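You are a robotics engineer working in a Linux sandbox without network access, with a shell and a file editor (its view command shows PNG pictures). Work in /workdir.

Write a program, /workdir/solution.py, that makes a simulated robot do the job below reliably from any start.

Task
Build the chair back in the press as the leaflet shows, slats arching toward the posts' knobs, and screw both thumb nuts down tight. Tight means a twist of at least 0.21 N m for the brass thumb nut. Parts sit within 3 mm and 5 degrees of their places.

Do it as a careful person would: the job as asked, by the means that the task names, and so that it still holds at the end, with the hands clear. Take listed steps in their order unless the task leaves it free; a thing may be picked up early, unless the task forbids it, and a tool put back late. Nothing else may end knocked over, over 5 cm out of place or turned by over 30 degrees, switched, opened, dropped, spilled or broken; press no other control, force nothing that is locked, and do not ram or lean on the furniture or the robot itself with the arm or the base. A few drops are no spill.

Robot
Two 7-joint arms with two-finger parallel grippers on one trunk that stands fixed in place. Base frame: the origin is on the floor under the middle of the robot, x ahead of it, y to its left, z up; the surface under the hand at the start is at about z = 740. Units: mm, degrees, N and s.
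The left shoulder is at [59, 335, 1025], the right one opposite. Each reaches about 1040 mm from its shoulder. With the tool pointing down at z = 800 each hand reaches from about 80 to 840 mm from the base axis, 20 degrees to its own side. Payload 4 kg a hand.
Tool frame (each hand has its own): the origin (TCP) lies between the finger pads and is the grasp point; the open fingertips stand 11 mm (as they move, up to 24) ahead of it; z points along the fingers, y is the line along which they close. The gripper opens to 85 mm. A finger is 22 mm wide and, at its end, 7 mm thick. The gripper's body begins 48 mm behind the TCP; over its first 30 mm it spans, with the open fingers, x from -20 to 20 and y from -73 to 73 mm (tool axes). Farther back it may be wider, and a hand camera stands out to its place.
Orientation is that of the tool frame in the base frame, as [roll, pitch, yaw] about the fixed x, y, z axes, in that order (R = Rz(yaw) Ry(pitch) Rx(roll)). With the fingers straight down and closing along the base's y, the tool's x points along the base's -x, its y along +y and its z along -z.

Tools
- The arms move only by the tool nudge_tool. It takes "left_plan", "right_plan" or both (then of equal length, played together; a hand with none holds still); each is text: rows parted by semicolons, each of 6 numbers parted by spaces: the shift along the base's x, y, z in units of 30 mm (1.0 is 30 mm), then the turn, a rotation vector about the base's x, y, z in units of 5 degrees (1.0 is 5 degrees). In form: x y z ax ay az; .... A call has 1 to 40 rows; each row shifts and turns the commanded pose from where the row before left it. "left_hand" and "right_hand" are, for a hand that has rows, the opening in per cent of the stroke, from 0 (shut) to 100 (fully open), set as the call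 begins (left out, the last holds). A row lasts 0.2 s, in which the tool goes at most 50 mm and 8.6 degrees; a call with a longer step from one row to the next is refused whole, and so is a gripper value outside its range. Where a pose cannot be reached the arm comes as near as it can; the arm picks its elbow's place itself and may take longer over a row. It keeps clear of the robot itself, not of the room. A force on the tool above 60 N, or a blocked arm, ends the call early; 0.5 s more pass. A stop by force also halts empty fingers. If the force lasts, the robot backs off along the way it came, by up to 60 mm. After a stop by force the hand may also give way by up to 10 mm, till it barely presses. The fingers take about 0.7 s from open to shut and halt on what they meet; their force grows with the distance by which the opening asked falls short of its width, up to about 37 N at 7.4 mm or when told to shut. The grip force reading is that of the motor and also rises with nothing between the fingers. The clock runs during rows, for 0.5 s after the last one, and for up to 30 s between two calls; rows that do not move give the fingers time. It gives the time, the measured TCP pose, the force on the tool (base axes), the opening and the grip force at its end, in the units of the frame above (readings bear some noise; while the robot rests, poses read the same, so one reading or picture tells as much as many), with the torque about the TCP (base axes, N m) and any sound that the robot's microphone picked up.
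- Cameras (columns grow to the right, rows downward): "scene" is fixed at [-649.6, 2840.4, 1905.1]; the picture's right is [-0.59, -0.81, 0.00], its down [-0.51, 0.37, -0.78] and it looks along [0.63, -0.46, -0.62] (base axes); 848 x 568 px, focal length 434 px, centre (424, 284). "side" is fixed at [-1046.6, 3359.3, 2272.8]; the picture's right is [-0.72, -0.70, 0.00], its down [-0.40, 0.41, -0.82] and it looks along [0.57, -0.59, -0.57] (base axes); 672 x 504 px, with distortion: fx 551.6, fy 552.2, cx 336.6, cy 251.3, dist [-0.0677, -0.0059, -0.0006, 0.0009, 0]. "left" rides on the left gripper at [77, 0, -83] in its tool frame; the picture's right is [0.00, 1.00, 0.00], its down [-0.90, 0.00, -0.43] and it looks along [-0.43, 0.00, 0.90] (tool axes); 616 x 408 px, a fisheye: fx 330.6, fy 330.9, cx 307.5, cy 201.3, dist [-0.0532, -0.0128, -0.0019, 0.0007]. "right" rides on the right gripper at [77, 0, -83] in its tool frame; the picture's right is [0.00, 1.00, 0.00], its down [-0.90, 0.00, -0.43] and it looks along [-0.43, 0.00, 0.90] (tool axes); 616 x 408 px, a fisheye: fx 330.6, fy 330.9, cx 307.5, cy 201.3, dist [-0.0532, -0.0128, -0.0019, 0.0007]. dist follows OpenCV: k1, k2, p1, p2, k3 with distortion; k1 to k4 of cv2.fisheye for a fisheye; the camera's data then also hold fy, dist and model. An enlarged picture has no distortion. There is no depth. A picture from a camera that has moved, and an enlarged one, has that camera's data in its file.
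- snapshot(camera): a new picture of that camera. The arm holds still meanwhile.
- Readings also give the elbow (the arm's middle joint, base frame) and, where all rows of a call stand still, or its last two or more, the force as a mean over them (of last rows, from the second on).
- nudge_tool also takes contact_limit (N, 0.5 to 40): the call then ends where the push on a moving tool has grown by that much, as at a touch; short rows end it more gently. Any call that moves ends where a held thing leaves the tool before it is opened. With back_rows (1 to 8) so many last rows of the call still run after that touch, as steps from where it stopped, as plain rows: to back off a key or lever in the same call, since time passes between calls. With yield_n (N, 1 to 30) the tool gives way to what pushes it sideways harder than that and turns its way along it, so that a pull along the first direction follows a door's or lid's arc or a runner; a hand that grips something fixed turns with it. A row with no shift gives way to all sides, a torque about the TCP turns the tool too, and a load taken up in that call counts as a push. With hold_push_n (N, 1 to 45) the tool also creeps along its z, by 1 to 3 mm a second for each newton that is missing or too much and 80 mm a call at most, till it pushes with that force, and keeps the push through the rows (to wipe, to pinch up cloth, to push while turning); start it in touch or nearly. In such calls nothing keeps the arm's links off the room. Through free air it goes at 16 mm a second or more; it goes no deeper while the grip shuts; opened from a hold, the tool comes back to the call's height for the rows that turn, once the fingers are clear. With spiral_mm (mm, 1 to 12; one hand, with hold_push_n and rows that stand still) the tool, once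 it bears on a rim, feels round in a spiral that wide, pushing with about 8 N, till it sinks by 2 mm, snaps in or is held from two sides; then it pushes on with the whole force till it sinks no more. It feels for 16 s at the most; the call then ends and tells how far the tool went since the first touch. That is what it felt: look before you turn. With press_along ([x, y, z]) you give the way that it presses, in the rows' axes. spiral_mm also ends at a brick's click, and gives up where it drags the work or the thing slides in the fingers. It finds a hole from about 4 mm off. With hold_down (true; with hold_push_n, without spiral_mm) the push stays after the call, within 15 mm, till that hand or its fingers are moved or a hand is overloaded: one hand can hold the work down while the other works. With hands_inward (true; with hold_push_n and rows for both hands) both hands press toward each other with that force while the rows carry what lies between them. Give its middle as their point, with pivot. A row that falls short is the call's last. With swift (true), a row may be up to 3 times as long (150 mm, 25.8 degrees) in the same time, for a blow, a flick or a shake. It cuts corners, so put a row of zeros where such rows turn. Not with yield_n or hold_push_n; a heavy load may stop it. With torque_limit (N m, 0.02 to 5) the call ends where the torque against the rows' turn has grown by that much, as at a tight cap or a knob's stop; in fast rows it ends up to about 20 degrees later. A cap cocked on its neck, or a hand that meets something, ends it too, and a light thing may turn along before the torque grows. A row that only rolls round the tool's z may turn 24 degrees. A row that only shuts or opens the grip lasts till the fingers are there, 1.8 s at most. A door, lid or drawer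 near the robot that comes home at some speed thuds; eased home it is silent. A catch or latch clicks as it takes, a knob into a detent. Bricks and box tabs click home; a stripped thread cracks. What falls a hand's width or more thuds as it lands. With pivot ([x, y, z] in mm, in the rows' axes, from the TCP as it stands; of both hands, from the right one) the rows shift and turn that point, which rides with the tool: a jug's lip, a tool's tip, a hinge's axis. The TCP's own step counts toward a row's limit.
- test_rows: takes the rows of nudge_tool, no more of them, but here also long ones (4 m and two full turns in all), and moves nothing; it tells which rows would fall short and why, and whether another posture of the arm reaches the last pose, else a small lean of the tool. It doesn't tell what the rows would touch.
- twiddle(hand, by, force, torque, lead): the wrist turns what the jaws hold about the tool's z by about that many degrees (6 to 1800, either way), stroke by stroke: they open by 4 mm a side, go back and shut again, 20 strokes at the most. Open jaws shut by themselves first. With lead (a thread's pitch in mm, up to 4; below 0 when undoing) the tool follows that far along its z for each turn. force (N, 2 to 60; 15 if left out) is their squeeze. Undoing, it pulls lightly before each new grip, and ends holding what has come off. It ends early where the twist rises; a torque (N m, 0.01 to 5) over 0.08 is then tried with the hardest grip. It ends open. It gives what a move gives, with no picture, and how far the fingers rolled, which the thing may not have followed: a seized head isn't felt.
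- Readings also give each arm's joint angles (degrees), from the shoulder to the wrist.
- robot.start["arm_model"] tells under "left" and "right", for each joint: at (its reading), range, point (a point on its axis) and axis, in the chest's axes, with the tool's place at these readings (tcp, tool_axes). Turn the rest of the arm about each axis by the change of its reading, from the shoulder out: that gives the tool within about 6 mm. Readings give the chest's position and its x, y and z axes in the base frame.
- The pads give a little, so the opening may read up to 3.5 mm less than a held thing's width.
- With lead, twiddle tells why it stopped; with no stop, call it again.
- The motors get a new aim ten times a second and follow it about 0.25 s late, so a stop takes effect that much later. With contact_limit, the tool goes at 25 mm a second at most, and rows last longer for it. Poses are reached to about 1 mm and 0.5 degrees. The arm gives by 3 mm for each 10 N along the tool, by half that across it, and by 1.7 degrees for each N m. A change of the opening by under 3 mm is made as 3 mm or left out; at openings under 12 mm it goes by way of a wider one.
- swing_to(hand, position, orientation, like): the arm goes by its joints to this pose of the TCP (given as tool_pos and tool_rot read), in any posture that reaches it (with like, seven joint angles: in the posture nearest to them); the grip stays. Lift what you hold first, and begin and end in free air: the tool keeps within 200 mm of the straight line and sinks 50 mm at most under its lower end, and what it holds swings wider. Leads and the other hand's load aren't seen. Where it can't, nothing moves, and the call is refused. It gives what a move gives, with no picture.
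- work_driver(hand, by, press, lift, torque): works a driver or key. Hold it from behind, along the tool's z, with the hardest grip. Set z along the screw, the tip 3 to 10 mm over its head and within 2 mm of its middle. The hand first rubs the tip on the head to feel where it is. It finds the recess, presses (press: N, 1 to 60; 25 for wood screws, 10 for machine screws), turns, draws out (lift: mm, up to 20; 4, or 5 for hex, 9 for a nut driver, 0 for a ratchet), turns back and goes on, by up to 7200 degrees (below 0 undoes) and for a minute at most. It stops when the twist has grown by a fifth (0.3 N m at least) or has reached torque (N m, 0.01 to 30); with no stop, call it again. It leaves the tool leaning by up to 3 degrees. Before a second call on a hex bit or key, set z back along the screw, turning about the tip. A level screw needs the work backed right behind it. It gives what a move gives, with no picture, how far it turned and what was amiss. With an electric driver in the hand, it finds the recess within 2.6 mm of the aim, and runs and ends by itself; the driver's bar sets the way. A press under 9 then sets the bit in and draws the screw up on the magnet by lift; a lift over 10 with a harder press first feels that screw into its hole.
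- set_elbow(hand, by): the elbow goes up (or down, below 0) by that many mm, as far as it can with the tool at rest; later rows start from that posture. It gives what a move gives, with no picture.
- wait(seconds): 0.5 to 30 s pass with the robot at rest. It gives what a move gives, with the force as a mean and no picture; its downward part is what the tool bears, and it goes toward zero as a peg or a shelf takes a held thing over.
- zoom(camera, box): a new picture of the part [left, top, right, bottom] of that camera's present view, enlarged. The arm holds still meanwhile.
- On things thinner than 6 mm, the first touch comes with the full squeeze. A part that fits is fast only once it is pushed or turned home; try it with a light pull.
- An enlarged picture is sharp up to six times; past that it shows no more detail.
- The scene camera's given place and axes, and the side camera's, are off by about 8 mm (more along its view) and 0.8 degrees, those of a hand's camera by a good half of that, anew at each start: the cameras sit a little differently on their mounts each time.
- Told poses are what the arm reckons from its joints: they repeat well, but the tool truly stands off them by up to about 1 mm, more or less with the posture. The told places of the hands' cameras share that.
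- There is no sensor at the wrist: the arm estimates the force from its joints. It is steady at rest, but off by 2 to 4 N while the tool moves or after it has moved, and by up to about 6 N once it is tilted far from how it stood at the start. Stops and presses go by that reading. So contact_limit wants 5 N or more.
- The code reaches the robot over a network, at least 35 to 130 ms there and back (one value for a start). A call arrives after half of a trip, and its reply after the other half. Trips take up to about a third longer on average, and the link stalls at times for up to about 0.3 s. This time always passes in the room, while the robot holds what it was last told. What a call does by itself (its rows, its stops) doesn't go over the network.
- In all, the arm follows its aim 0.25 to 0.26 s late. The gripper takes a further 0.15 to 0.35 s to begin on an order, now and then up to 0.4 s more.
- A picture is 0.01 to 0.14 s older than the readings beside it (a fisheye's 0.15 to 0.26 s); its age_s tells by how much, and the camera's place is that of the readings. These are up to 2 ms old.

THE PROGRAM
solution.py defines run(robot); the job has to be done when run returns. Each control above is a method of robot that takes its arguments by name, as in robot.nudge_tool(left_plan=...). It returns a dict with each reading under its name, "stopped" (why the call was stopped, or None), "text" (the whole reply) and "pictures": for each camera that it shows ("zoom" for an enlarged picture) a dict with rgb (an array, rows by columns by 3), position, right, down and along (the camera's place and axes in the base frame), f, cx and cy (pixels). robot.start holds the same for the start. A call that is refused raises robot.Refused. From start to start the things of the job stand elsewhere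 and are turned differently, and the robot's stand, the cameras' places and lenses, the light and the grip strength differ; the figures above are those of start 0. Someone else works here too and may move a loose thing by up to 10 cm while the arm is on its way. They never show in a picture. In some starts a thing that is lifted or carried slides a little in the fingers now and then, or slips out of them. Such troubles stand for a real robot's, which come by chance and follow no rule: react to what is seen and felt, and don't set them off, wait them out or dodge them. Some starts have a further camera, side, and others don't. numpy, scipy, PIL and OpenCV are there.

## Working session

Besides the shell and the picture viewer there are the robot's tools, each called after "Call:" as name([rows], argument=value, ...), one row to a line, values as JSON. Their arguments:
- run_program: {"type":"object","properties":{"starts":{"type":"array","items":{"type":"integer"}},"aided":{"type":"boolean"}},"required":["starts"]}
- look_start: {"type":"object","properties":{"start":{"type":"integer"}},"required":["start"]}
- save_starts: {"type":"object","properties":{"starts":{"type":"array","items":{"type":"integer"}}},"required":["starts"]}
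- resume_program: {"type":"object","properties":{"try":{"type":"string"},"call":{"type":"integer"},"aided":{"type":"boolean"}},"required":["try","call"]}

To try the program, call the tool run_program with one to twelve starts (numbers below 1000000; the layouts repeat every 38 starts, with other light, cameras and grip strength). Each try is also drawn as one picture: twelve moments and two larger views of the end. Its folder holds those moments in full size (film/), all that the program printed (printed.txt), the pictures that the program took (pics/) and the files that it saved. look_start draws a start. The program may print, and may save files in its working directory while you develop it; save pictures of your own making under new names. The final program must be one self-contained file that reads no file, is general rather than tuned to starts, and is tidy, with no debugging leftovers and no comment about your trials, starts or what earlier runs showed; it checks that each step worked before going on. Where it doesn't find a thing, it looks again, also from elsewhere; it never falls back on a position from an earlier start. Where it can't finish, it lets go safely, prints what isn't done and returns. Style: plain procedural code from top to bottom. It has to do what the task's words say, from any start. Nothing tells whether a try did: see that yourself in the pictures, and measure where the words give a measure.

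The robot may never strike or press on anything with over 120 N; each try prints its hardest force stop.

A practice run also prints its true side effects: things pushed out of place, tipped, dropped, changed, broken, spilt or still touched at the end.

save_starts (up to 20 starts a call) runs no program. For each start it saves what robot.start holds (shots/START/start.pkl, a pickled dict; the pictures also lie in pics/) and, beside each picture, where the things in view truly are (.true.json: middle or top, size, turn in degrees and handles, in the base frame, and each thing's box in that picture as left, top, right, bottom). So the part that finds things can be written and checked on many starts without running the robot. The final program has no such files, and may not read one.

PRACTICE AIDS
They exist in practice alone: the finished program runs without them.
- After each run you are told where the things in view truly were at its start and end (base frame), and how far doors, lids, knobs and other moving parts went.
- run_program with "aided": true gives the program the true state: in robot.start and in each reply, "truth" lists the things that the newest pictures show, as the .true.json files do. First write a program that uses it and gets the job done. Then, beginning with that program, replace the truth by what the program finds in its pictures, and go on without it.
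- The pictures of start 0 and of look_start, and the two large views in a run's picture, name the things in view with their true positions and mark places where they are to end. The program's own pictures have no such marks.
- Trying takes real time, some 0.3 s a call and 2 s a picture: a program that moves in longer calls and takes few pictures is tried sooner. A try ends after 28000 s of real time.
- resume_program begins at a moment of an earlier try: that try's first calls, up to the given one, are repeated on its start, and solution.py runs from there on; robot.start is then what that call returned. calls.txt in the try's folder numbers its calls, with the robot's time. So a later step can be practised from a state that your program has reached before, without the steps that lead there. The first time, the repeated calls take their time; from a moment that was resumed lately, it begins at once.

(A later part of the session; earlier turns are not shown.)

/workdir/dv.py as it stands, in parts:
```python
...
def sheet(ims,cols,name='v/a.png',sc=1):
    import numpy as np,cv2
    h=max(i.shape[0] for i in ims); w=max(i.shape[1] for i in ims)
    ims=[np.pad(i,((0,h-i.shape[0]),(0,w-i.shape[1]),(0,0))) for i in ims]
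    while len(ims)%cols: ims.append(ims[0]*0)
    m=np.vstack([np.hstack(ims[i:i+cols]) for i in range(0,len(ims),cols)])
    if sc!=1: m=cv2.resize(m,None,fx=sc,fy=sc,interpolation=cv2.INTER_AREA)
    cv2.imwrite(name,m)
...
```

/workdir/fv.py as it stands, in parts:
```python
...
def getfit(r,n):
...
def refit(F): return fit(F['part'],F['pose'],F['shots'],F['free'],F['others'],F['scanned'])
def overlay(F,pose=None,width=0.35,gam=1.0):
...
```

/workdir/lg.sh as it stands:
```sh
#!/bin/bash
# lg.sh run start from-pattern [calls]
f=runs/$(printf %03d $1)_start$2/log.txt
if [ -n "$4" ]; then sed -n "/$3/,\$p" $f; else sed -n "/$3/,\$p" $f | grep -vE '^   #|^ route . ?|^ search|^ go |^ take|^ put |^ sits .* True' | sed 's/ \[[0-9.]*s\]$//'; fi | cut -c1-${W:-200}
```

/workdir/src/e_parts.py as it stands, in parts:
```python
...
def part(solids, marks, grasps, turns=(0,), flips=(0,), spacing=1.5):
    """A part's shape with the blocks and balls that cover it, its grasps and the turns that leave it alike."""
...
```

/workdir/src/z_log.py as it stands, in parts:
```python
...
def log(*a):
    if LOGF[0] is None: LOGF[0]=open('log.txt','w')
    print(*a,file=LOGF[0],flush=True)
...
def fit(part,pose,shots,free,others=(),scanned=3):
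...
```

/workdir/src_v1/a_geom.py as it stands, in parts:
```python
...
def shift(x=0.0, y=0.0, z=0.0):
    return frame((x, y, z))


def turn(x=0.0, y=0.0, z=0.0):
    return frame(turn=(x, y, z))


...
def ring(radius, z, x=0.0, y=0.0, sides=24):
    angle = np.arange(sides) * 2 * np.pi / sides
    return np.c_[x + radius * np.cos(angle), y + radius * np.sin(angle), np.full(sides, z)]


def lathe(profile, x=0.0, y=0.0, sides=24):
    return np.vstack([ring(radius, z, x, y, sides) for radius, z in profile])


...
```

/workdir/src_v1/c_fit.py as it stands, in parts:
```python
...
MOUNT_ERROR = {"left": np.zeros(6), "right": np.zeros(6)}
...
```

Call:
resume_program(try="031_start47", call=263, aided=true)

```text
start 47: the program ran to its end; ended at 557 s after 185 calls; force stops 0; side effects: lb post is still touched; picture: runs/034_start47/film.png
truly, at the start (base frame, mm): ash chair post middle [376.0, -82.0, 754.0], turned -91.0 degrees; ash chair post middle [480.0, 5.0, 754.0], turned -80.0 degrees; short oak rung middle [546.0, 347.0, 818.0], turned -84.0 degrees; short oak rung middle [601.0, 352.0, 818.0], turned -84.0 degrees; short oak rung middle [655.0, 358.0, 818.0], turned -84.0 degrees; arched cherry slat middle [553.0, 275.0, 818.0], turned -84.0 degrees; arched cherry slat middle [608.0, 281.0, 818.0], turned -84.0 degrees; arched cherry slat middle [663.0, 286.0, 818.0], turned -84.0 degrees; walnut saddle block middle [471.0, -295.0, 752.0], turned 105.0 degrees; walnut saddle block middle [384.0, -367.0, 752.0], turned 162.0 degrees; press bar middle [575.0, -28.0, 750.0], turned -89.0 degrees; steel washer middle [625.0, -373.0, 756.0], turned -83.0 degrees; steel washer middle [633.0, -443.0, 756.0], turned -83.0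 degrees; brass thumb nut middle [474.0, -451.0, 747.0], turned 38.0 degrees; brass thumb nut middle [539.0, -368.0, 747.0], turned 130.0 degrees
truly, at the end (base frame, mm): ash chair post middle [653.0, -47.0, 782.0], turned -90.0 degrees; ash chair post middle [653.0, -47.0, 942.0], turned -90.0 degrees; short oak rung middle [653.0, 120.0, 851.0], turned -120.0 degrees; short oak rung middle [653.0, 0.0, 851.0], turned -120.0 degrees; short oak rung middle [653.0, 60.0, 851.0], turned -119.0 degrees; arched cherry slat middle [653.0, -71.0, 851.0], turned -90.0 degrees; arched cherry slat middle [653.0, -131.0, 851.0], turned -90.0 degrees; arched cherry slat middle [653.0, -191.0, 851.0], turned -90.0 degrees; walnut saddle block middle [471.0, -295.0, 752.0], turned 105.0 degrees; walnut saddle block middle [384.0, -367.0, 752.0], turned 162.0 degrees; press bar middle [575.0, -28.0, 750.0], turned -89.0 degrees; steel washer middle [625.0, -373.0, 756.0], turned -83.0 degrees; steel washer middle [633.0, -443.0, 756.0], turned -83.0 degrees; leaflet middle [904.0, -231.0, 873.0], turned -89.0 degrees; parts block middle [604.0, 320.0, 751.0], turned -84.0 degrees; washer rest middle [629.0, -408.0, 747.0], turned -83.0 degrees
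```

Call:
resume_program(try="031_start56", call=262, aided=true)

```text
start 56: the program ran to its end; ended at 589 s after 188 calls; force stops 0; side effects: lb post is still touched; picture: runs/035_start56/film.png
truly, at the start (base frame, mm): ash chair post middle [503.0, -14.0, 754.0], turned -88.0 degrees; ash chair post middle [565.0, -34.0, 754.0], turned -93.0 degrees; short oak rung middle [577.0, 299.0, 818.0], turned -95.0 degrees; short oak rung middle [632.0, 294.0, 818.0], turned -95.0 degrees; short oak rung middle [687.0, 289.0, 818.0], turned -95.0 degrees; arched cherry slat middle [571.0, 227.0, 818.0], turned -95.0 degrees; arched cherry slat middle [626.0, 222.0, 818.0], turned -95.0 degrees; arched cherry slat middle [681.0, 218.0, 818.0], turned -95.0 degrees; walnut saddle block middle [525.0, -363.0, 752.0], turned -89.0 degrees; walnut saddle block middle [573.0, -504.0, 752.0], turned -79.0 degrees; press bar middle [657.0, -117.0, 750.0], turned -97.0 degrees; steel washer middle [708.0, -440.0, 756.0], turned -92.0 degrees; steel washer middle [706.0, -510.0, 756.0], turned -92.0 degrees; brass thumb nut middle [625.0, -425.0, 747.0], turned -151.0 degrees; brass thumb nut middle [637.0, -494.0, 747.0], turned -90.0 degrees; parts block middle [629.0, 261.0, 751.0], turned -95.0 degrees
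truly, at the end (base frame, mm): ash chair post middle [753.0, -97.0, 782.0], turned -90.0 degrees; ash chair post middle [754.0, -98.0, 951.0], turned -90.0 degrees; short oak rung middle [753.0, 70.0, 851.0], turned -89.0 degrees; short oak rung middle [753.0, 10.0, 851.0], turned -122.0 degrees; short oak rung middle [753.0, -50.0, 851.0], turned -106.0 degrees; arched cherry slat middle [753.0, -241.0, 851.0], turned -90.0 degrees; arched cherry slat middle [753.0, -181.0, 851.0], turned -90.0 degrees; arched cherry slat middle [753.0, -121.0, 851.0], turned -90.0 degrees; walnut saddle block middle [525.0, -363.0, 752.0], turned -89.0 degrees; walnut saddle block middle [573.0, -504.0, 752.0], turned -79.0 degrees; press bar middle [657.0, -117.0, 750.0], turned -97.0 degrees; steel washer middle [708.0, -440.0, 756.0], turned -92.0 degrees; steel washer middle [706.0, -510.0, 756.0], turned -92.0 degrees; brass thumb nut middle [625.0, -425.0, 747.0], turned -151.0 degrees; brass thumb nut middle [637.0, -494.0, 747.0], turned -90.0 degrees; leaflet middle [926.0, -307.0, 873.0], turned -106.0 degrees
```

```bash
cd /workdir && for f in runs/034_start47 runs/035_start56; do grep -E 'choose|bearings|measure_hold|LOOK|Error' $f/log.txt | sed 's/  */ /g; s/\.0,/,/g; s/\.0\]/]/g' | cut -c1-190; done
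```

```text
 choose_grasp post 1 right cost 2.8 w28/44/44 pick (479.8 10.0 769.9 y100.3 t30.0) place (653.1 -41.2 935.9 y89.9 t30.0) [1.9s]
 fit3 bearings post 1 rr sure 0.64 ev 124 moved [0.1 0.4 0.1 0. 0. 0.1] -> (653.2 -46.5 906.1 y0.1 t0.0) [0.1s]
 fit4 bearings post 1 l sure 0.50 ev 68 moved [ 2.9 2.6 -0.1 0. 0. -0.1] -> (648.3 159.2 905.9 y-0.1 t0.0) [0.1s]
 fit5 measure_hold post 1 rrl sure 0.66 ev 99 moved [ 0.2 -4.8 -0.6 0. -0.1 0.2] -> (621.6 -51.2 977.6 y-89.7 t179.8) true post d[ 0.6 -1.2 -0.4] y-90.0 t180 [0.1s]
LOOK (0, 0) straight [653, -46, 940] y-90.0 t180 k -> [653, -46, 927] y-90.0 t180 kin [-0.1 -0. 6.6 0. 0. 0.4] F-2.9 T0.1
LOOK (0, 0) h0.7 [653, -46, 940] y-90.0 t180 k -> [653, -46, 930] y-90.0 t180 kin [-0.1 0.2 9.1 0. 0. -0.1] F-1.9 T0.07
LOOK (0, 0) late1.5 [654, -46, 941] y-90.0 t180 k -> [653, -46, 927] y-90.0 t180 kin [-0. -0.2 6.9 -0.1 0. 0.4] F-1.2 T-0.03
LOOK (1, 0) straight [654, -46, 940] y-90.0 t180 k -> [654, -46, 927] y-90.0 t180 kin [ 0.4 0.1 6.2 -0.1 0.1 0.4] F-0.9 T0.05
LOOK (1, 0) h0.7 [654, -46, 941] y-90.0 t180 k -> [654, -46, 931] y-90.0 t177 kin [ 0.7 -1.1 9.3 -0.1 0. 0.3] F0.7 T-0.24
LOOK (1, 0) late1.5 [654, -45, 942] y-90.0 t177 k -> [654, -45, 928] y-90.0 t177 kin [ 0.8 0.4 6.8 -0.1 0.4 -0.1] F-0.1 T-0.09
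LOOK (-1, 0) straight [652, -45, 941] y-90.0 t178 k -> [652, -45, 928] y-90.0 t178 kin [-1.1 0.3 6.5 0.2 0. 0.4] F-1.1 T0.06
LOOK (-1, 0) h0.7 [652, -46, 941] y-90.0 t177 k -> [652, -45, 930] y-90.0 t177 kin [-1. 0.3 8.8 -0.2 0.4 -0.1] F-1.1 T-0.13
LOOK (-1, 0) late1.5 [652, -45, 942] y-90.0 t177 k -> [653, -46, 929] y-90.0 t177 kin [-0.2 0.1 7.4 -0.2 0.5 -0.1] F-0.9 T-0.15
LOOK (1.8, 0) straight [655, -46, 941] y-90.0 t178 k -> [654, -46, 929] y-90.0 t178 kin [1.4 0. 7.2 0.2 0.1 0.4] F-1.1 T-0.08
LOOK (1.8, 0) h0.7 [655, -46, 942] y-90.0 t178 k -> [655, -46, 933] y-90.0 t177 kin [ 1.9 -0.2 12. 0. 0. 0.4] F4.9 T-0.17
LOOK (1.8, 0) late1.5 [655, -45, 942] y-90.0 t178 k -> [655, -46, 929] y-90.0 t177 kin [ 2.1 0.4 9. 0.6 0. -0.1] F3.4 T0.42
LOOK (-1.8, 0) straight [652, -46, 940] y-90.0 t178 k -> [651, -46, 927] y-90.0 t178 kin [-1.7 -0.3 7.1 0. 0.1 0.4] F-0.6 T-0.14
LOOK (-1.8, 0) h0.7 [651, -46, 940] y-90.0 t178 k -> [651, -46, 929] y-90.0 t178 kin [-2.1 -0.2 9.3 -0.2 -0.1 0.3] F-2.5 T0.08
LOOK (-1.8, 0) late1.5 [652, -46, 941] y-90.0 t178 k -> [651, -46, 927] y-90.0 t178 kin [-2.3 -0.3 7. -0.3 -0.1 -0.2] F-0.7 T-0.02
LOOK (0, 1.6) straight [653, -44, 940] y-90.0 t178 k -> stop [653, -44, 934] y-90.0 t180 kin [ 0.5 2.3 13.5 -0.2 -0.5 0.2] F0.8 T-0.19
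LOOK (0, 1.6) h0.7 [653, -45, 940] y-90.0 t180 k -> [653, -45, 929] y-90.0 t180 kin [-0.1 1.2 8.4 0.1 -0.1 0.2] F-2.3 T0.06
LOOK (0, 1.6) late1.5 [653, -44, 941] y-90.0 t180 k -> [652, -44, 927] y-90.0 t180 kin [-0.5 1.5 6.8 -0.2 0.2 -0.2] F-1.2 T-0.14
LOOK (0, -1.6) straight [653, -48, 941] y-90.0 t180 k -> [653, -48, 928] y-90.0 t180 kin [ 0.2 -2. 7.4 -0.2 0.2 -0.2] F-0.4 T0.02
LOOK (0, -1.6) h0.7 [653, -47, 941] y-90.0 t180 k -> [653, -47, 930] y-90.0 t180 kin [-0.1 -1.2 9. -0.2 0.2 -0.2] F-2.4 T0.07
LOOK (0, -1.6) late1.5 [653, -47, 940] y-90.0 t180 k -> [652, -48, 927] y-90.0 t180 kin [-0.9 -2.1 6.7 0.1 -0.1 -0.2] F-2.2 T-0.12
 choose_grasp post 0 right cost 6.3 w28/44/44 pick (565.3 -29.9 765.2 y86.9 t50.0) place (752.6 -92.2 931.2 y90.0 t50.0) [1.8s]
 fit3 bearings post 0 rr sure 0.44 ev 78 moved [ 1. -1.4 -0.2 0. 0. -0.1] -> (753.5 -98.2 905.8 y-0.1 t0.0) [0.1s]
 fit4 bearings post 0 l sure 0.72 ev 207 moved [-0.1 -0.5 1.1 0. 0. -0.3] -> (744.6 106.2 907.1 y-0.3 t0.0) [0.1s]
 fit5 measure_hold post 0 rrl sure 0.79 ev 128 moved [ 0.5 2. -0.2 -0.4 0.1 0.2] -> (720.7 -94.8 977.7 y-89.9 t179.5) true post d[ 0.7 -0.8 -0.3] y-90.0 t180 [0.1s]
LOOK (0, 0) straight [753, -97, 940] y-90.0 t180 k -> [753, -97, 926] y-90.0 t180 kin [ 0.3 -0. 6.4 -0.1 0. -0.2] F-1.5 T0.01
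LOOK (0, 0) h0.7 [754, -97, 940] y-90.0 t180 k -> [753, -97, 929] y-90.0 t180 kin [-0.5 -0.1 9.1 -0.2 0. -0.2] F-2.3 T0.02
LOOK (0, 0) late1.5 [753, -97, 941] y-90.0 t179 k -> [753, -97, 927] y-90.0 t179 kin [-0.6 -0.5 6.8 0.4 -0.2 -0.2] F-1.6 T-0.22
LOOK (1, 0) straight [754, -97, 940] y-90.0 t180 k -> [754, -97, 927] y-90.0 t180 kin [ 1.1 -0.6 6.7 -0.1 0. -0.3] F-3.0 T0.26
LOOK (1, 0) h0.7 [754, -97, 940] y-90.0 t180 k -> [753, -97, 929] y-90.0 t180 kin [ 0.4 -0.5 8.7 -0.2 0. -0.3] F-2.4 T0.16
LOOK (1, 0) late1.5 [755, -96, 940] y-90.0 t180 k -> [754, -97, 926] y-90.0 t180 kin [ 1.5 0.1 5.9 -0.3 -0.1 0.2] F-2.3 T0.07
LOOK (-1, 0) straight [752, -97, 940] y-90.0 t180 k -> [752, -97, 927] y-90.0 t180 kin [-0.8 -0.2 7.3 0.3 -0.2 -0.3] F-3.6 T0.21
LOOK (-1, 0) h0.7 [752, -97, 940] y-90.0 t180 k -> [752, -97, 929] y-90.0 t180 kin [-1. -0.5 9.1 -0.4 -0.2 -0. ] F-2.1 T0.11
LOOK (-1, 0) late1.5 [752, -97, 940] y-90.0 t180 k -> [752, -97, 927] y-90.0 t180 kin [-1.3 0.1 6.7 0. 0. -0.1] F-2.3 T0.4
LOOK (1.8, 0) straight [755, -97, 941] y-90.0 t180 k -> [755, -97, 927] y-90.0 t180 kin [ 1.6 0.1 7.1 0. 0. -0.1] F-3.8 T0.37
LOOK (1.8, 0) h0.7 [755, -97, 940] y-90.0 t180 k -> [755, -98, 929] y-90.0 t177 kin [ 1.5 -0.7 9.8 0.2 -0.1 0.1] F-0.4 T0.46
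LOOK (1.8, 0) late1.5 [755, -98, 940] y-90.0 t178 k -> [756, -97, 931] y-90.0 t177 kin [ 2.6 -0.4 12. 0.6 0. 0. ] F5.5 T0.51
LOOK (-1.8, 0) straight [751, -97, 939] y-90.0 t178 k -> [751, -96, 926] y-90.0 t179 kin [-1.8 0.6 6.8 -0.1 0.2 0.1] F-2.1 T-0.02
LOOK (-1.8, 0) h0.7 [752, -96, 939] y-90.0 t179 k -> [751, -96, 928] y-90.0 t179 kin [-1.8 0.5 8.1 -0.2 0.1 -0. ] F-3.4 T0.12
LOOK (-1.8, 0) late1.5 [751, -97, 939] y-90.0 t178 k -> [751, -97, 926] y-90.0 t178 kin [-2. 0.2 7.2 0. -0.3 0. ] F-2.7 T0.04
LOOK (0, 1.6) straight [753, -95, 939] y-90.0 t178 k -> [753, -96, 928] y-90.0 t178 kin [-0.2 1.3 7.1 -0.1 0. 0.1] F-1.0 T-0.02
LOOK (0, 1.6) h0.7 [753, -95, 941] y-90.0 t178 k -> [753, -95, 930] y-90.0 t178 kin [-0.1 1.9 9.1 0.1 0.1 0.1] F-5.3 T0.38
LOOK (0, 1.6) late1.5 [753, -95, 941] y-90.0 t178 k -> [753, -95, 927] y-90.0 t178 kin [-0.5 1.9 6.9 0.1 0.1 0.2] F-3.3 T0.17
LOOK (0, -1.6) straight [753, -98, 941] y-90.0 t178 k -> [753, -99, 928] y-90.0 t178 kin [ 0. -1.9 7.7 0.3 -0.1 -0. ] F-1.7 T0.29
LOOK (0, -1.6) h0.7 [753, -98, 941] y-90.0 t178 k -> [753, -98, 930] y-90.0 t178 kin [-0.4 -1.5 9.1 0. -0.1 0.4] F-3.9 T0.15
LOOK (0, -1.6) late1.5 [753, -98, 941] y-90.0 t178 k -> [754, -98, 927] y-90.0 t178 kin [ 0. -0.7 6.5 0.1 0. -0.1] F-2.8 T0.17
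```

```bash
cd /workdir && python3 - <<'EOF'
import re,glob,numpy as np
rows={}
for f in sorted(glob.glob('runs/03[01]_*/log.txt')):
    for l in open(f):
        m=re.match(r'\s+fit\d+ (put|still_there|recognise|measure_nut|measure_hold) (\w+).* ([rl]+) sure ([\d.]+) ev (-?\w+) moved \[(.*?)\].*?(true \w+ d\[(.*?)\])?( y\S+ t\S+)? \[[\d.]+s\]',l)
        if m and m[8]:
            d=np.array(m[8].split(),float)
            if np.hypot(*d[:2])<4: rows.setdefault((m[1],m[2]),[]).append(float(m[4]))
for k,r in sorted(rows.items()):
    r=np.sort(r); print(k,len(r),r[:5],np.median(r))
EOF
cat dry.py | head -80
```

```text
('measure_hold', 'bar') 49 [0.27 0.29 0.35 0.35 0.37] 0.49
('measure_hold', 'nut') 54 [0.38 0.48 0.48 0.55 0.56] 0.69
('measure_hold', 'post') 120 [0.21 0.26 0.42 0.42 0.42] 0.62
('measure_hold', 'rung') 117 [0.23 0.32 0.33 0.38 0.41] 0.66
('measure_hold', 'saddle') 60 [0.33 0.36 0.55 0.55 0.55] 0.71
('measure_hold', 'slat') 161 [0.31 0.33 0.34 0.34 0.34] 0.66
('measure_hold', 'washer') 59 [0.47 0.47 0.49 0.49 0.5 ] 0.55
('measure_nut', 'nut') 171 [0.53 0.55 0.56 0.57 0.58] 0.68
('put', 'bar') 11 [0.43 0.5  0.53 0.54 0.56] 0.66
('put', 'nut') 21 [0.41 0.64 0.65 0.66 0.67] 0.91
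('put', 'post') 30 [0.43 0.51 0.54 0.55 0.58] 0.655
('put', 'rung') 46 [0.36 0.6  0.6  0.62 0.64] 0.79
('put', 'saddle') 23 [0.77 0.78 0.8  0.8  0.81] 0.86
('put', 'slat') 41 [0.47 0.51 0.6  0.65 0.65] 0.73
('put', 'washer') 22 [0.65 0.71 0.74 0.74 0.74] 0.82
('recognise', 'bar') 21 [0.37 0.41 0.49 0.49 0.5 ] 0.53
('recognise', 'nut') 34 [0.43 0.47 0.49 0.49 0.51] 0.595
('recognise', 'post') 32 [0.51 0.53 0.54 0.55 0.56] 0.59
('recognise', 'saddle') 42 [0.44 0.48 0.49 0.49 0.52] 0.68
('still_there', 'bar') 27 [0.41 0.43 0.5  0.5  0.5 ] 0.5
('still_there', 'nut') 22 [0.57 0.6  0.61 0.61 0.62] 0.89
('still_there', 'post') 62 [0.4  0.46 0.46 0.5  0.5 ] 0.69
('still_there', 'rack') 89 [0.58 0.61 0.62 0.62 0.63] 0.75
('still_there', 'rest') 22 [0.56 0.58 0.58 0.59 0.59] 0.62
('still_there', 'rung') 48 [0.43 0.46 0.48 0.5  0.54] 0.7
('still_there', 'saddle') 26 [0.71 0.71 0.73 0.73 0.74] 0.8
('still_there', 'slat') 43 [0.59 0.59 0.59 0.6  0.64] 0.77
('still_there', 'washer') 22 [0.75 0.78 0.79 0.8  0.81] 0.875
import sys,os
os.environ['OMP_NUM_THREADS']='1'; os.environ['OPENBLAS_NUM_THREADS']='1'
from dv import *
import time, numpy as np, traceback
from vis import truth
PRESSES=pickle.load(open('presses.pkl','rb'))
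LEAF=pickle.load(open('leaf.pkl','rb')) if os.path.exists('leaf.pkl') else None
def setup(i,verbose=False,seed=0):
    g=env(); G=type('G',(),{'__getattr__':lambda s,k:g[k]})()
    np.set_printoptions(precision=1,suppress=True,linewidth=200)
    start=pickle.load(open(f'shots/{i}/start.pkl','rb'))
    g['CHANCE']=np.random.default_rng(seed)
    stats=dict(clock=0,calls=0,swings=0,notes=[],short=0,plans=[])
    def say(*a):
        if verbose: print(*a,flush=True)
    class Robot:
        class Refused(Exception): pass
        def __init__(s):
            s.start=start; s.J={h:np.array(start[h+'_joint angles']) for h in ('left','right')}; s.W={'left':85.,'right':85.}; s.want=0; s.cmd={}
        def reply(s):
            out={'stopped':None,'clock':stats['clock']}; stats['calls']+=1
            for h in s.J:
                p=G.chain(h,s.J[h])[2][0]
                out[h+'_tool_pos']=p[:3,3].tolist(); out[h+'_tool_rot']=G.Rotation.from_matrix(p[:3,:3]).as_euler('xyz',degrees=True).tolist()
                out[h+'_joint angles']=s.J[h].tolist(); out[h+'_gripper_width']=s.W[h]; out[h+'_ft_torque']=[0,0,0]; out[h+'_force']=[0,0,0]
            return out
        def swing_to(s,hand,position,orientation,like):
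            stats['clock']+=1+np.abs(np.array(like)-s.J[hand]).max()/45; stats['swings']+=1
            s.J[hand]=np.array(like); return s.reply()
        def nudge_tool(s,**a):
            for h in s.J:
                if h+'_hand' in a: s.W[h]=max(a[h+'_hand']*.85, s.want-1 if a[h+'_hand']==0 else 0)
                if h+'_plan' in a:
                    p=G.chain(h,s.J[h])[2][0]
                    for row in a[h+'_plan'].split(';'):
                        r=np.array(row.split(),float)*(30,30,30,5,5,5); p=G.nudged(p,r); stats['clock']+=.2
                        if r.any():
                            j,ok=G.settle(h,s.J[h][None],p,4); s.J[h]=j[0]
                            if not ok[0] or G.slack(h,j[0])<-6: stats['short']+=1; say('   short',h,j[0],ok)
                    stats['clock']+=.6
            return s.reply()
    R=Robot(); G.NOW.update(start,robot=R); G.NOW.update(R.reply())
    T=G.load_truth(truth(i))
    TR={n:T[{'bar':'bar 0','post 0':'post lower','post 1':'post upper'}.get(n,n)] for n in G.NAMES if n not in G.RIDERS}
    def find_press():
        for h in G.HANDS:
            shot=G.as_shot(start['pictures'][h],h)
            pose=G.shift(*start[h+'_tool_pos']); pose[:3,:3]=G.Rotation.from_euler('xyz',start[h+'_tool_rot'],degrees=True).as_matrix()
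            G.AIM[h]=G.tool(h); G.LENS[h]=dict(shot,mount=G.inv(pose)@shot['told'])
        G.THINGS['press']=PRESSES[i]
        for n,p in TR.items(): G.note(n,p)
        G.THINGS['leaflet']=LEAF[i]
        for h in G.HANDS: G.park(h)
    def search(near=None):
        for n in G.NAMES:
            if n not in G.THINGS and n not in G.BUILT and G.HELD.get('name')!=n:
                stats['notes'].append('search '+n); G.note(n,LAST[n])
    LAST={}
    _call=G.call
    def call(c,**a):
        LAST.update({n:p for n,p in G.THINGS.items()}); return _call(c,**a)
    g.update(call=call,find_press=find_press,search=search,enlarge=lambda *a,**k:[],fit=lambda part,pose,*a,**k:(pose,.8,100),sits=lambda *a:True)
    def measure_nut(name,plan):
        plan['sunk']=G.NUT_START-G.THINGS[name][2,3]+740
    g['measure_nut']=measure_nut; g['slips']=lambda hand,poses:G.move(hand,poses) or True
    def traced(name,show=lambda a,r:''):
        fn=g[name]
        def wrap(*a,**k):
            t=time.time()
            try: r=fn(*a,**k)
            except G.Trouble as e:
                say('  !!',name,e); 
                if name in('take','put','screw','plan_strokes'): stats['notes'].append('%s:%s'%(name,e.args[-1]))
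                raise
            stats[name]=stats.get(name,0)+time.time()-t
            say(' ',name,show(a,r),'[%.1fs]'%(time.time()-t)); return r
        g[name]=wrap
    ps=lambda p:'(%.0f %.0f %.0f y%.0f t%.0f)'%(*p[:3,3],G.yaw_of(p),G.tilt_of(p))
    def showplan(a,r):
        return a[0]+(' none' if r is None else ' %s cost %.1f w%g/%g/%g pick %s place %s'%(r['hand'],r['cost'],r['width'],r['pick width'],r['place width'],ps(r['pick']@G.turn(x=180)),ps(r['goal']@G.inv(r['held'])@G.turn(x=180))))
```

```bash
cd /workdir && cat fv.py dv.py ed.py; sed -n 80,120p dry.py; grep -h 'measure_hold nut\|put nut\|still_there nut' runs/031_start56/log.txt | cut -c1-150; W=220 ./lg.sh 31 48 'swing.*STOP' | tail -12
```

```text
from dv import *
import numpy as np, cv2
g=env(); globals().update(g)
np.set_printoptions(precision=2,suppress=True,linewidth=170)
def rundir(r):
    return r if '/' in r else glob.glob('runs/%s_start%s'%(r.split(':')[0].zfill(3),r.split(':')[1]))[0]
_cache={}
def getfit(r,n):
    d=rundir(r); F=pickle.load(open(f'{d}/fit{n}.pkl','rb'))
    un=lambda p: PARTS[p] if isinstance(p,str) else p
    F['kind']=F['part'] if isinstance(F['part'],str) else None
    F['part']=un(F['part']); F['others']=[(un(p),q) for p,q in F['others']]
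    sh=[]
    for c,told,arms in F['shots']:
        k=f'{d}/shot{c}.pkl'
        if k not in _cache:
            if len(_cache)>40: _cache.clear()
            _cache[k]=retone(pickle.load(open(k,'rb')))
        sh.append(dict(_cache[k],told=told,arms=arms))
    F['shots']=sh; MOUNT_ERROR.update(F['mount']); return F
def refit(F): return fit(F['part'],F['pose'],F['shots'],F['free'],F['others'],F['scanned'])
def overlay(F,pose=None,width=0.35,gam=1.0):
    pose=F['result'][0] if pose is None else pose; ims=[]
    for s in F['shots']:
        im=(255*(s['rgb'][...,::-1]/255.)**gam).astype(np.uint8).copy()
        p=edge_profiles(F['part'],pose,s,F['others'],2.5)
        if p:
            way,w=pull_of(p,np.zeros(len(p['local'])),width)
            for u,k in zip(p['pixels'],w): cv2.circle(im,(int(u[0]*16),int(u[1]*16)),20,(255,0,0) if k>.6 else (0,200,0) if k>.3 else (0,0,255),-1,cv2.LINE_AA,4)
        ims.append(im)
    return ims
if __name__=='__main__':
    ims=[]
    for a in sys.argv[1:]:
        r,n=a.rsplit(':',1); raw=n.endswith('r'); F=getfit(r,n.rstrip('r')); ims+=[s['rgb'][...,::-1] for s in F['shots']] if raw else overlay(F)
    sheet(ims,min(3,len(ims)),sc=1 if len(ims)<7 else .8)
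import pickle,glob,sys,os
def load(files):
    g={}
    exec('\n'.join(open(f).read() for f in files),g)
    return g
def draw(g,shot,things,sc=1,others=(),gam=.8):
    import numpy as np,cv2
    im=(255*(shot['rgb'][...,::-1]/255.)**gam).astype(np.uint8)
    im=cv2.resize(im,None,fx=sc,fy=sc,interpolation=cv2.INTER_CUBIC)
    for k,(part,pose) in enumerate(things):
        idx=g['visible_edges'](part,pose,shot,[t for j,t in enumerate(things) if j!=k]+list(others))[0]
        uv=(g['project'](shot,g['apply'](pose,part['points'][idx]))+.5)*sc-.5
        for u in uv: cv2.circle(im,(int(u[0]*16),int(u[1]*16)),int(12*max(1,sc*.6)),(255,0,0) if k%2==0 else (0,200,0),-1,cv2.LINE_AA,4)
    return im
def sheet(ims,cols,name='v/a.png',sc=1):
    import numpy as np,cv2
    h=max(i.shape[0] for i in ims); w=max(i.shape[1] for i in ims)
    ims=[np.pad(i,((0,h-i.shape[0]),(0,w-i.shape[1]),(0,0))) for i in ims]
    while len(ims)%cols: ims.append(ims[0]*0)
    m=np.vstack([np.hstack(ims[i:i+cols]) for i in range(0,len(ims),cols)])
    if sc!=1: m=cv2.resize(m,None,fx=sc,fy=sc,interpolation=cv2.INTER_AREA)
    cv2.imwrite(name,m)
def env():
    return load(sorted(f for f in glob.glob('src/*.py') if 'z_log' not in f)+['devtruth.py'])
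def retone(s):
    import numpy as np,cv2
    return dict(s,tone=np.log(cv2.GaussianBlur(s["rgb"].astype(np.float32), (0, 0), 0.6) + 25.0))
def sub(f,a,b):
    f='/workdir/src/'+f if not f.startswith('/') else f
    s=open(f).read(); assert s.count(a)==1,(f,a,s.count(a)); open(f,'w').write(s.replace(a,b))
def cut(f,start,end,new):
    f='/workdir/src/'+f if not f.startswith('/') else f
    s=open(f).read(); i=s.index(start); j=s.index(end,i+1) if end else len(s); open(f,'w').write(s[:i]+new+s[j:])
        return a[0]+(' none' if r is None else ' %s cost %.1f w%g/%g/%g pick %s place %s'%(r['hand'],r['cost'],r['width'],r['pick width'],r['place width'],ps(r['pick']@G.turn(x=180)),ps(r['goal']@G.inv(r['held'])@G.turn(x=180))))
    _grip=G.grip
    def grip(hand,width):
        if width==0:
            f=sys._getframe(1); pl=f.f_locals.get('plan',{}); R.want=pl.get('width',31)
            if 'name' in pl: stats['plans'].append(pl)
        return _grip(hand,width)
    g['grip']=grip
    def showlook(a,r):
        if not r: stats['notes'].append('nolook')
        return '%s %s'%(a[0],r)
    _pd=G.plan_drag
    def plan_drag(name):
        r=_pd(name); stats['notes'].append('drag '+name); G.THINGS[name]=G.shift(*r[2])@G.THINGS[name]; _go=G.go
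        keep=G.THINGS[name]; G.THINGS[name]=G.shift(*-r[2])@keep
        def forget(n): G.THINGS[n]=keep
        g['forget']=forget
        return r
    g['plan_drag']=plan_drag
    traced('choose_grasp',showplan); traced('look_at',showlook); traced('route',lambda a,r:'%s %s'%(a[0],r and len(r)))
    for n in('go','take','put','put_back','screw'): traced(n)
    traced('plan_strokes',lambda a,r:stats['plans'].append(r) or str(r))
    return g,G,R,stats,TR
if __name__=='__main__':
    verbose='-v' in sys.argv
    for i in [int(a) for a in sys.argv[1:] if a!='-v']:
        t=time.time(); g,G,R,stats,TR=setup(i,verbose)
        out=[]; g['print']=lambda *a:out.append(' '.join(map(str,a)))
        R.start=R.reply()
        try: G.run(R)
        except Exception: out.append(traceback.format_exc())
        print(i,'px%.0f py%.0f'%tuple(PRESSES[i][:2,3]),'OK' if out and 'are tight' in out[-1] else out,'cpu %.0f clock %.0f sw %d short %d'%(time.time()-t,stats['clock'],stats['swings'],stats['short']),
            ' '.join((p['name'][:2]+p['hand'][0]+'%.0f'%p['cost']) if 'name' in p else p['hand'][0]+'/'.join(map(str,p['stroke'])) for p in stats['plans']),dict.fromkeys(stats['notes']).keys() and {n:stats['notes'].count(n) for n in stats['notes']} or '',flush=True)
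  fit138 still_there nut 1 r sure 0.61 ev 43 moved [0.  1.3 0.  0.  0.  0.5] -> (636.9 -493.1 747.5 y-90.2 t0.0) true nut d[-0.1  0.9  0.5] y-90.0 t0 
  fit140 measure_hold nut 1 r sure 0.71 ev 78 moved [ 0.4  0.1 -1.2  0.5 -1.7 -0. ] -> (785.0 150.6 1025.4 y0.1 t1.8) true nut d[-0.   0.6 -0.6] y0.0 
  fit141 measure_hold nut 1 r sure 0.70 ev 74 moved [ 0.  -0.2  0.1  0.2 -0.7 -0. ] -> (752.5 149.9 982.8 y0.2 t1.1) true nut d[-0.5 -0.1 -0.2] y0.0 t
  fit142 put nut 1 r sure 0.68 ev 53 moved [ 0.5 -0.3 -0.2 -0.1 -0.2  0.5] -> (752.4 150.1 983.2 y0.5 t0.2) true nut d[-0.6  0.1  0.2] y0.0 t0 [0.0s]
  fit146 still_there nut 0 r sure 0.88 ev 70 moved [ 0.   0.6  0.   0.   0.  -0.8] -> (625.1 -424.4 747.5 y-91.0 t0.0) true nut d[0.1 0.6 0.5] y-151.0
  fit148 measure_hold nut 0 r sure 0.69 ev 63 moved [ 0.7 -0.3 -0.5 -0.1  0.2 -0. ] -> (785.3 -330.2 1026.3 y-0.0 t0.4) true nut d[ 0.3 -0.2  0.3] y-6
  fit149 measure_hold nut 0 r sure 0.70 ev 66 moved [-0.4  0.4 -0.1 -0.1  0.7  0. ] -> (752.7 -330.0 983.7 y0.0 t0.5) true nut d[-0.3  0.  -0.3] y-60.
  fit150 put nut 0 r sure 0.93 ev 66 moved [ 0.5  0.5  0.2  2.  -1.  -0.2] -> (753.1 -330.0 983.6 y-0.2 t2.2) true nut d[ 0.1 -0.  -0.4] y-60.0 t0 [0.
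 stroke True False
  fit166 measure_nut nut 1 r sure 0.70 ev 58 moved [ 0.4 -0.3 -0.2  0.  -0.  -0. ] -> (652.9 -230.2 975.2 y-22.6 t0.0) true nut d[-0.1 -0.2  0.2] y38.0 t0
 measure_nut sunk 8.23
 stroke True False
  fit167 measure_nut nut 1 r sure 0.69 ev 56 moved [-0.2 -0.   0.6  0.  -0.  -0.1] -> (652.7 -230.2 975.3 y-22.7 t0.0) true nut d[-0.3 -0.2  0.3] y38.0 t0
 measure_nut sunk 8.07
 stroke True False
  fit168 measure_nut nut 1 r sure 0.68 ev 56 moved [ 0.   0.   1.1 -0.   0.   0.3] -> (652.7 -230.2 976.0 y-22.5 t0.0) true nut d[-0.3 -0.2  1. ] y38.0 t0
 measure_nut sunk 7.39
 stroke True False
  !! screw raised Trouble('a nut did not come down tight')
=== end clock 1276 real 1163
```

```bash
cd /workdir && cat > nutfit.py <<'EOF'
from fv import *
import re
L=[]
for f in sorted(glob.glob('runs/031_*/log.txt')):
    for l in open(f):
        m=re.match(r'\s+fit(\d+) (recognise|put|still_there) nut.* sure ([\d.]+).*true nut d\[(.*?)\]',l)
        if m and np.hypot(*np.array(m[4].split(),float)[:2])<3: L.append((f[:-8],int(m[1]),m[2]))
FS=[getfit(*a[:2]) for a in L]
for F in FS: F['shots']=list(F['shots'])
def nut(R,zb,r,zt=7.5): return part([lathe([(R,zb),(R,zt)],sides=12)]+([lathe([(r,-7.5),(r,zb)])] if r else []),[ring(4.3,zt)],[],spacing=1.0)
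for a in ((16,-7.5,0),(16,-3,8.5),(16,-2.5,8.5),(16,-2,8.5),(16,-1.5,8.5),(16,-3.5,8.5),(16,-2.5,8),(16,-2.5,9),(16,-2.5,7),(16.3,-2.5,8.5),(15.7,-2.5,8.5)):
    P=nut(*a); R=[]
    for F in FS:
        MOUNT_ERROR.update(F['mount']); R.append(fit(P,F['pose'],F['shots'],F['free'],F['others'],F['scanned'])[1:])
    R=np.array(R); print(a,[ (k,R[[l[2]==k for l in L]].mean(0).round(2).tolist()) for k in ('recognise','still_there','put')])
P=nut(16,-2.5,8.5); ims=[]
for F in FS[::len(FS)//6][:6]:
    MOUNT_ERROR.update(F['mount']); F['part']=P; F['result']=refit(F); ims+=overlay(F,gam=.7)[:1]
sheet(ims,3,sc=.7)
EOF
python3 nutfit.py
```

```text
(16, -7.5, 0) [('recognise', [0.59, 44.1]), ('still_there', [0.78, 56.52]), ('put', [0.83, 64.54])]
(16, -3, 8.5) [('recognise', [0.72, 61.55]), ('still_there', [0.85, 65.86]), ('put', [0.88, 68.97])]
(16, -2.5, 8.5) [('recognise', [0.73, 62.38]), ('still_there', [0.85, 66.42]), ('put', [0.88, 69.01])]
(16, -2, 8.5) [('recognise', [0.72, 59.23]), ('still_there', [0.85, 66.12]), ('put', [0.88, 68.71])]
(16, -1.5, 8.5) [('recognise', [0.7, 52.91]), ('still_there', [0.85, 64.86]), ('put', [0.88, 67.87])]
(16, -3.5, 8.5) [('recognise', [0.69, 56.05]), ('still_there', [0.85, 65.34]), ('put', [0.88, 69.02])]
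(16, -2.5, 8) [('recognise', [0.73, 62.38]), ('still_there', [0.85, 66.42]), ('put', [0.88, 69.01])]
(16, -2.5, 9) [('recognise', [0.73, 62.38]), ('still_there', [0.85, 66.42]), ('put', [0.88, 69.01])]
(16, -2.5, 7) [('recognise', [0.73, 62.38]), ('still_there', [0.85, 66.42]), ('put', [0.88, 69.01])]
(16.3, -2.5, 8.5) [('recognise', [0.62, 49.47]), ('still_there', [0.72, 49.67]), ('put', [0.87, 68.51])]
(15.7, -2.5, 8.5) [('recognise', [0.67, 49.24]), ('still_there', [0.72, 48.9]), ('put', [0.87, 68.9])]
```

View /workdir/v/a.png

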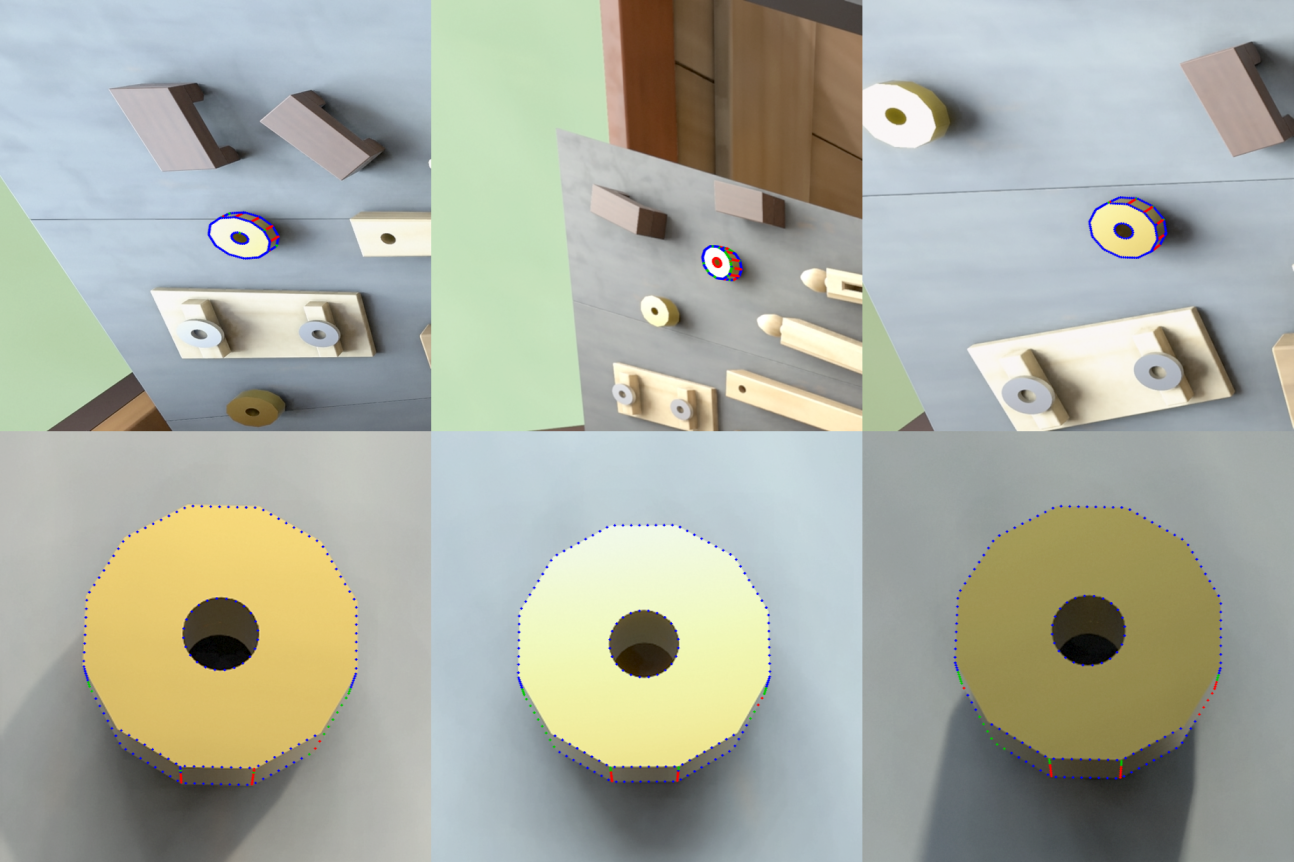

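```bash
cd /workdir && grep -n 'nut' runs/030_start11/log.txt | grep -E 'fit|!!' | tail -22 | cut -c1-170
```

```text
57:  fit21 recognise nut 0 r sure 0.62 ev 53 moved [ -0.6   2.5   0.    0.    0.  -11.1] -> (464.9 -87.9 747.5 y-101.1 t0.0) true nut d[0.9 0.1 0.5] y77.0 t0 [0.1s]
58:  fit22 recognise nut 1 r sure 0.54 ev 40 moved [-1.3  3.9  0.   0.   0.   1.9] -> (611.7 -256.5 747.5 y-88.1 t0.0) true nut d[ 0.7 -0.5  0.5] y91.0 t0 [0.1s]
608:  fit118 still_there nut 0 l sure 0.90 ev 62 moved [-0.1 -0.4  0.   0.   0.  -1.9] -> (464.8 -88.2 747.5 y-103.0 t0.0) true nut d[ 0.8 -0.2  0.5] y77.0 t0 [0.0s]
630:  fit119 recognise nut 0 r sure 0.43 ev 16 moved [-0.9 -0.7  0.   0.   0.  -3. ] -> (647.1 -1.2 747.5 y-93.0 t0.0) true nut d[-2.9 -2.2  0.5] y-103.0 t180 [0.0s]
637:  fit120 recognise nut 0 l sure 0.16 ev -10 moved [ 2.  -2.4  0.   0.   0.  -3.9] -> (575.6 552.1 747.5 y-93.9 t0.0)  [0.0s]
643:  fit121 recognise nut 0 r sure 0.54 ev 32 moved [ -0.2  -1.7   0.    0.    0.  -11.2] -> (647.8 0.4 747.5 y-101.2 t0.0) true nut d[-2.2 -0.6  0.5] y-103.0 t180 [0.0s
653:  fit122 still_there nut 0 l sure 0.62 ev 32 moved [ 3.  -0.1  0.   0.   0.  -1.4] -> (650.8 0.3 747.5 y-102.6 t0.0) true nut d[ 0.8 -0.7  0.5] y-103.0 t180 [0.0s]
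664:  fit123 bearings nut 0 l sure 0.73 ev 14 moved [-0.2 -0.   0.   0.   0.   0. ] -> (753.4 249.5 975.9 y0.0 t0.0)  [0.0s]
665:  fit124 measure_hold nut 0 l sure 0.66 ev 57 moved [ 1.1 -0.8 -4.4 -0.3 -1.1 -0. ] -> (786.8 248.3 1022.2 y-30.1 t1.2) true nut d[ 0.8 -0.7 -3.8] y-30.0 t180 [0.0s]
668:  fit125 measure_hold nut 0 l sure 0.68 ev 64 moved [-0.5  0.1 -0.4  0.2  0.9 -0. ] -> (753.4 249.3 981.4 y-30.2 t1.1) true nut d[ 0.4 -0.7 -4.6] y-30.0 t179 [0.0s]
672:  fit126 put nut 0 l sure 0.41 ev 12 moved [-1.5  0.8 -0.4 -0.2 -0.5  0.1] -> (751.9 250.3 983.0 y-29.9 t0.5) true nut d[-1.1  0.3  7. ] y-29.0 t180 [0.0s]
682:  fit127 measure_nut nut 0 l sure 0.92 ev 61 moved [  0.1  -0.7 -10.9   0.   -0.    0.6] -> (753.8 248.9 972.5 y-29.5 t0.0) true nut d[ 0.8 -1.1 -3.5] y-29.0 t180 [0.
686:  !! stroke raised Trouble('could not get hold of a nut')
689:  !! screw raised Trouble('could not get hold of a nut')
```

```bash
cd /workdir && cat > nutfit.py <<'EOF'
from fv import *
FS=[getfit('30:11',n) for n in (119,121,122,124,127)]
def nut(R,zb,r,zt=7.5): return part([lathe([(R,zb),(R,zt)],sides=12)]+([lathe([(r,-7.5),(r,zb)])] if r else []),[ring(4.3,zt),ring(4.3,-7.5)[::-1]],[],spacing=1.0)
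def go(P,F,k,flip=180):
    MOUNT_ERROR.update(F['mount']); p=F['result'][0]@turn(x=flip); 
    if k>=3: p=shift(z=4*bool(flip))@p
    return fit(P,p,F['shots'],F['free'],F['others'],F['scanned'])
for a in ((16,-2.5,7.5),(16,-2.5,8),(16,-2.5,8.5),(16,-2.5,9),(16,-2.5,9.5),(16,-2.5,10)):
    P=nut(*a); print(a,np.array([go(P,F,k)[1:] for k,F in enumerate(FS)]).round(2).tolist())
P=nut(16,-2.5,9); ims=[]
print('upright',np.array([go(P,F,k,0)[1:] for k,F in enumerate(FS)]).round(2).tolist())
for k,F in enumerate(FS):
    F['part']=P; F['result']=go(P,F,k); ims+=overlay(F,gam=.7)[:1]
sheet(ims,3,sc=.7)
EOF
python3 nutfit.py
```

```text
(16, -2.5, 7.5) [[0.57, 54.07], [0.59, 57.62], [0.6, 44.99], [0.63, 45.29], [0.64, 49.05]]
(16, -2.5, 8) [[0.59, 54.28], [0.61, 58.19], [0.62, 50.0], [0.64, 48.87], [0.69, 53.51]]
(16, -2.5, 8.5) [[0.64, 64.37], [0.66, 68.42], [0.71, 64.32], [0.64, 62.13], [0.76, 65.73]]
(16, -2.5, 9) [[0.65, 69.89], [0.68, 75.01], [0.75, 71.54], [0.65, 70.56], [0.8, 72.43]]
(16, -2.5, 9.5) [[0.61, 60.53], [0.63, 65.38], [0.69, 59.95], [0.64, 60.42], [0.74, 62.02]]
(16, -2.5, 10) [[0.52, 44.23], [0.54, 47.48], [0.6, 46.17], [0.6, 43.89], [0.6, 46.3]]
upright [[0.63, 42.94], [0.65, 47.66], [0.63, 33.57], [0.68, 67.64], [0.93, 62.44]]
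```

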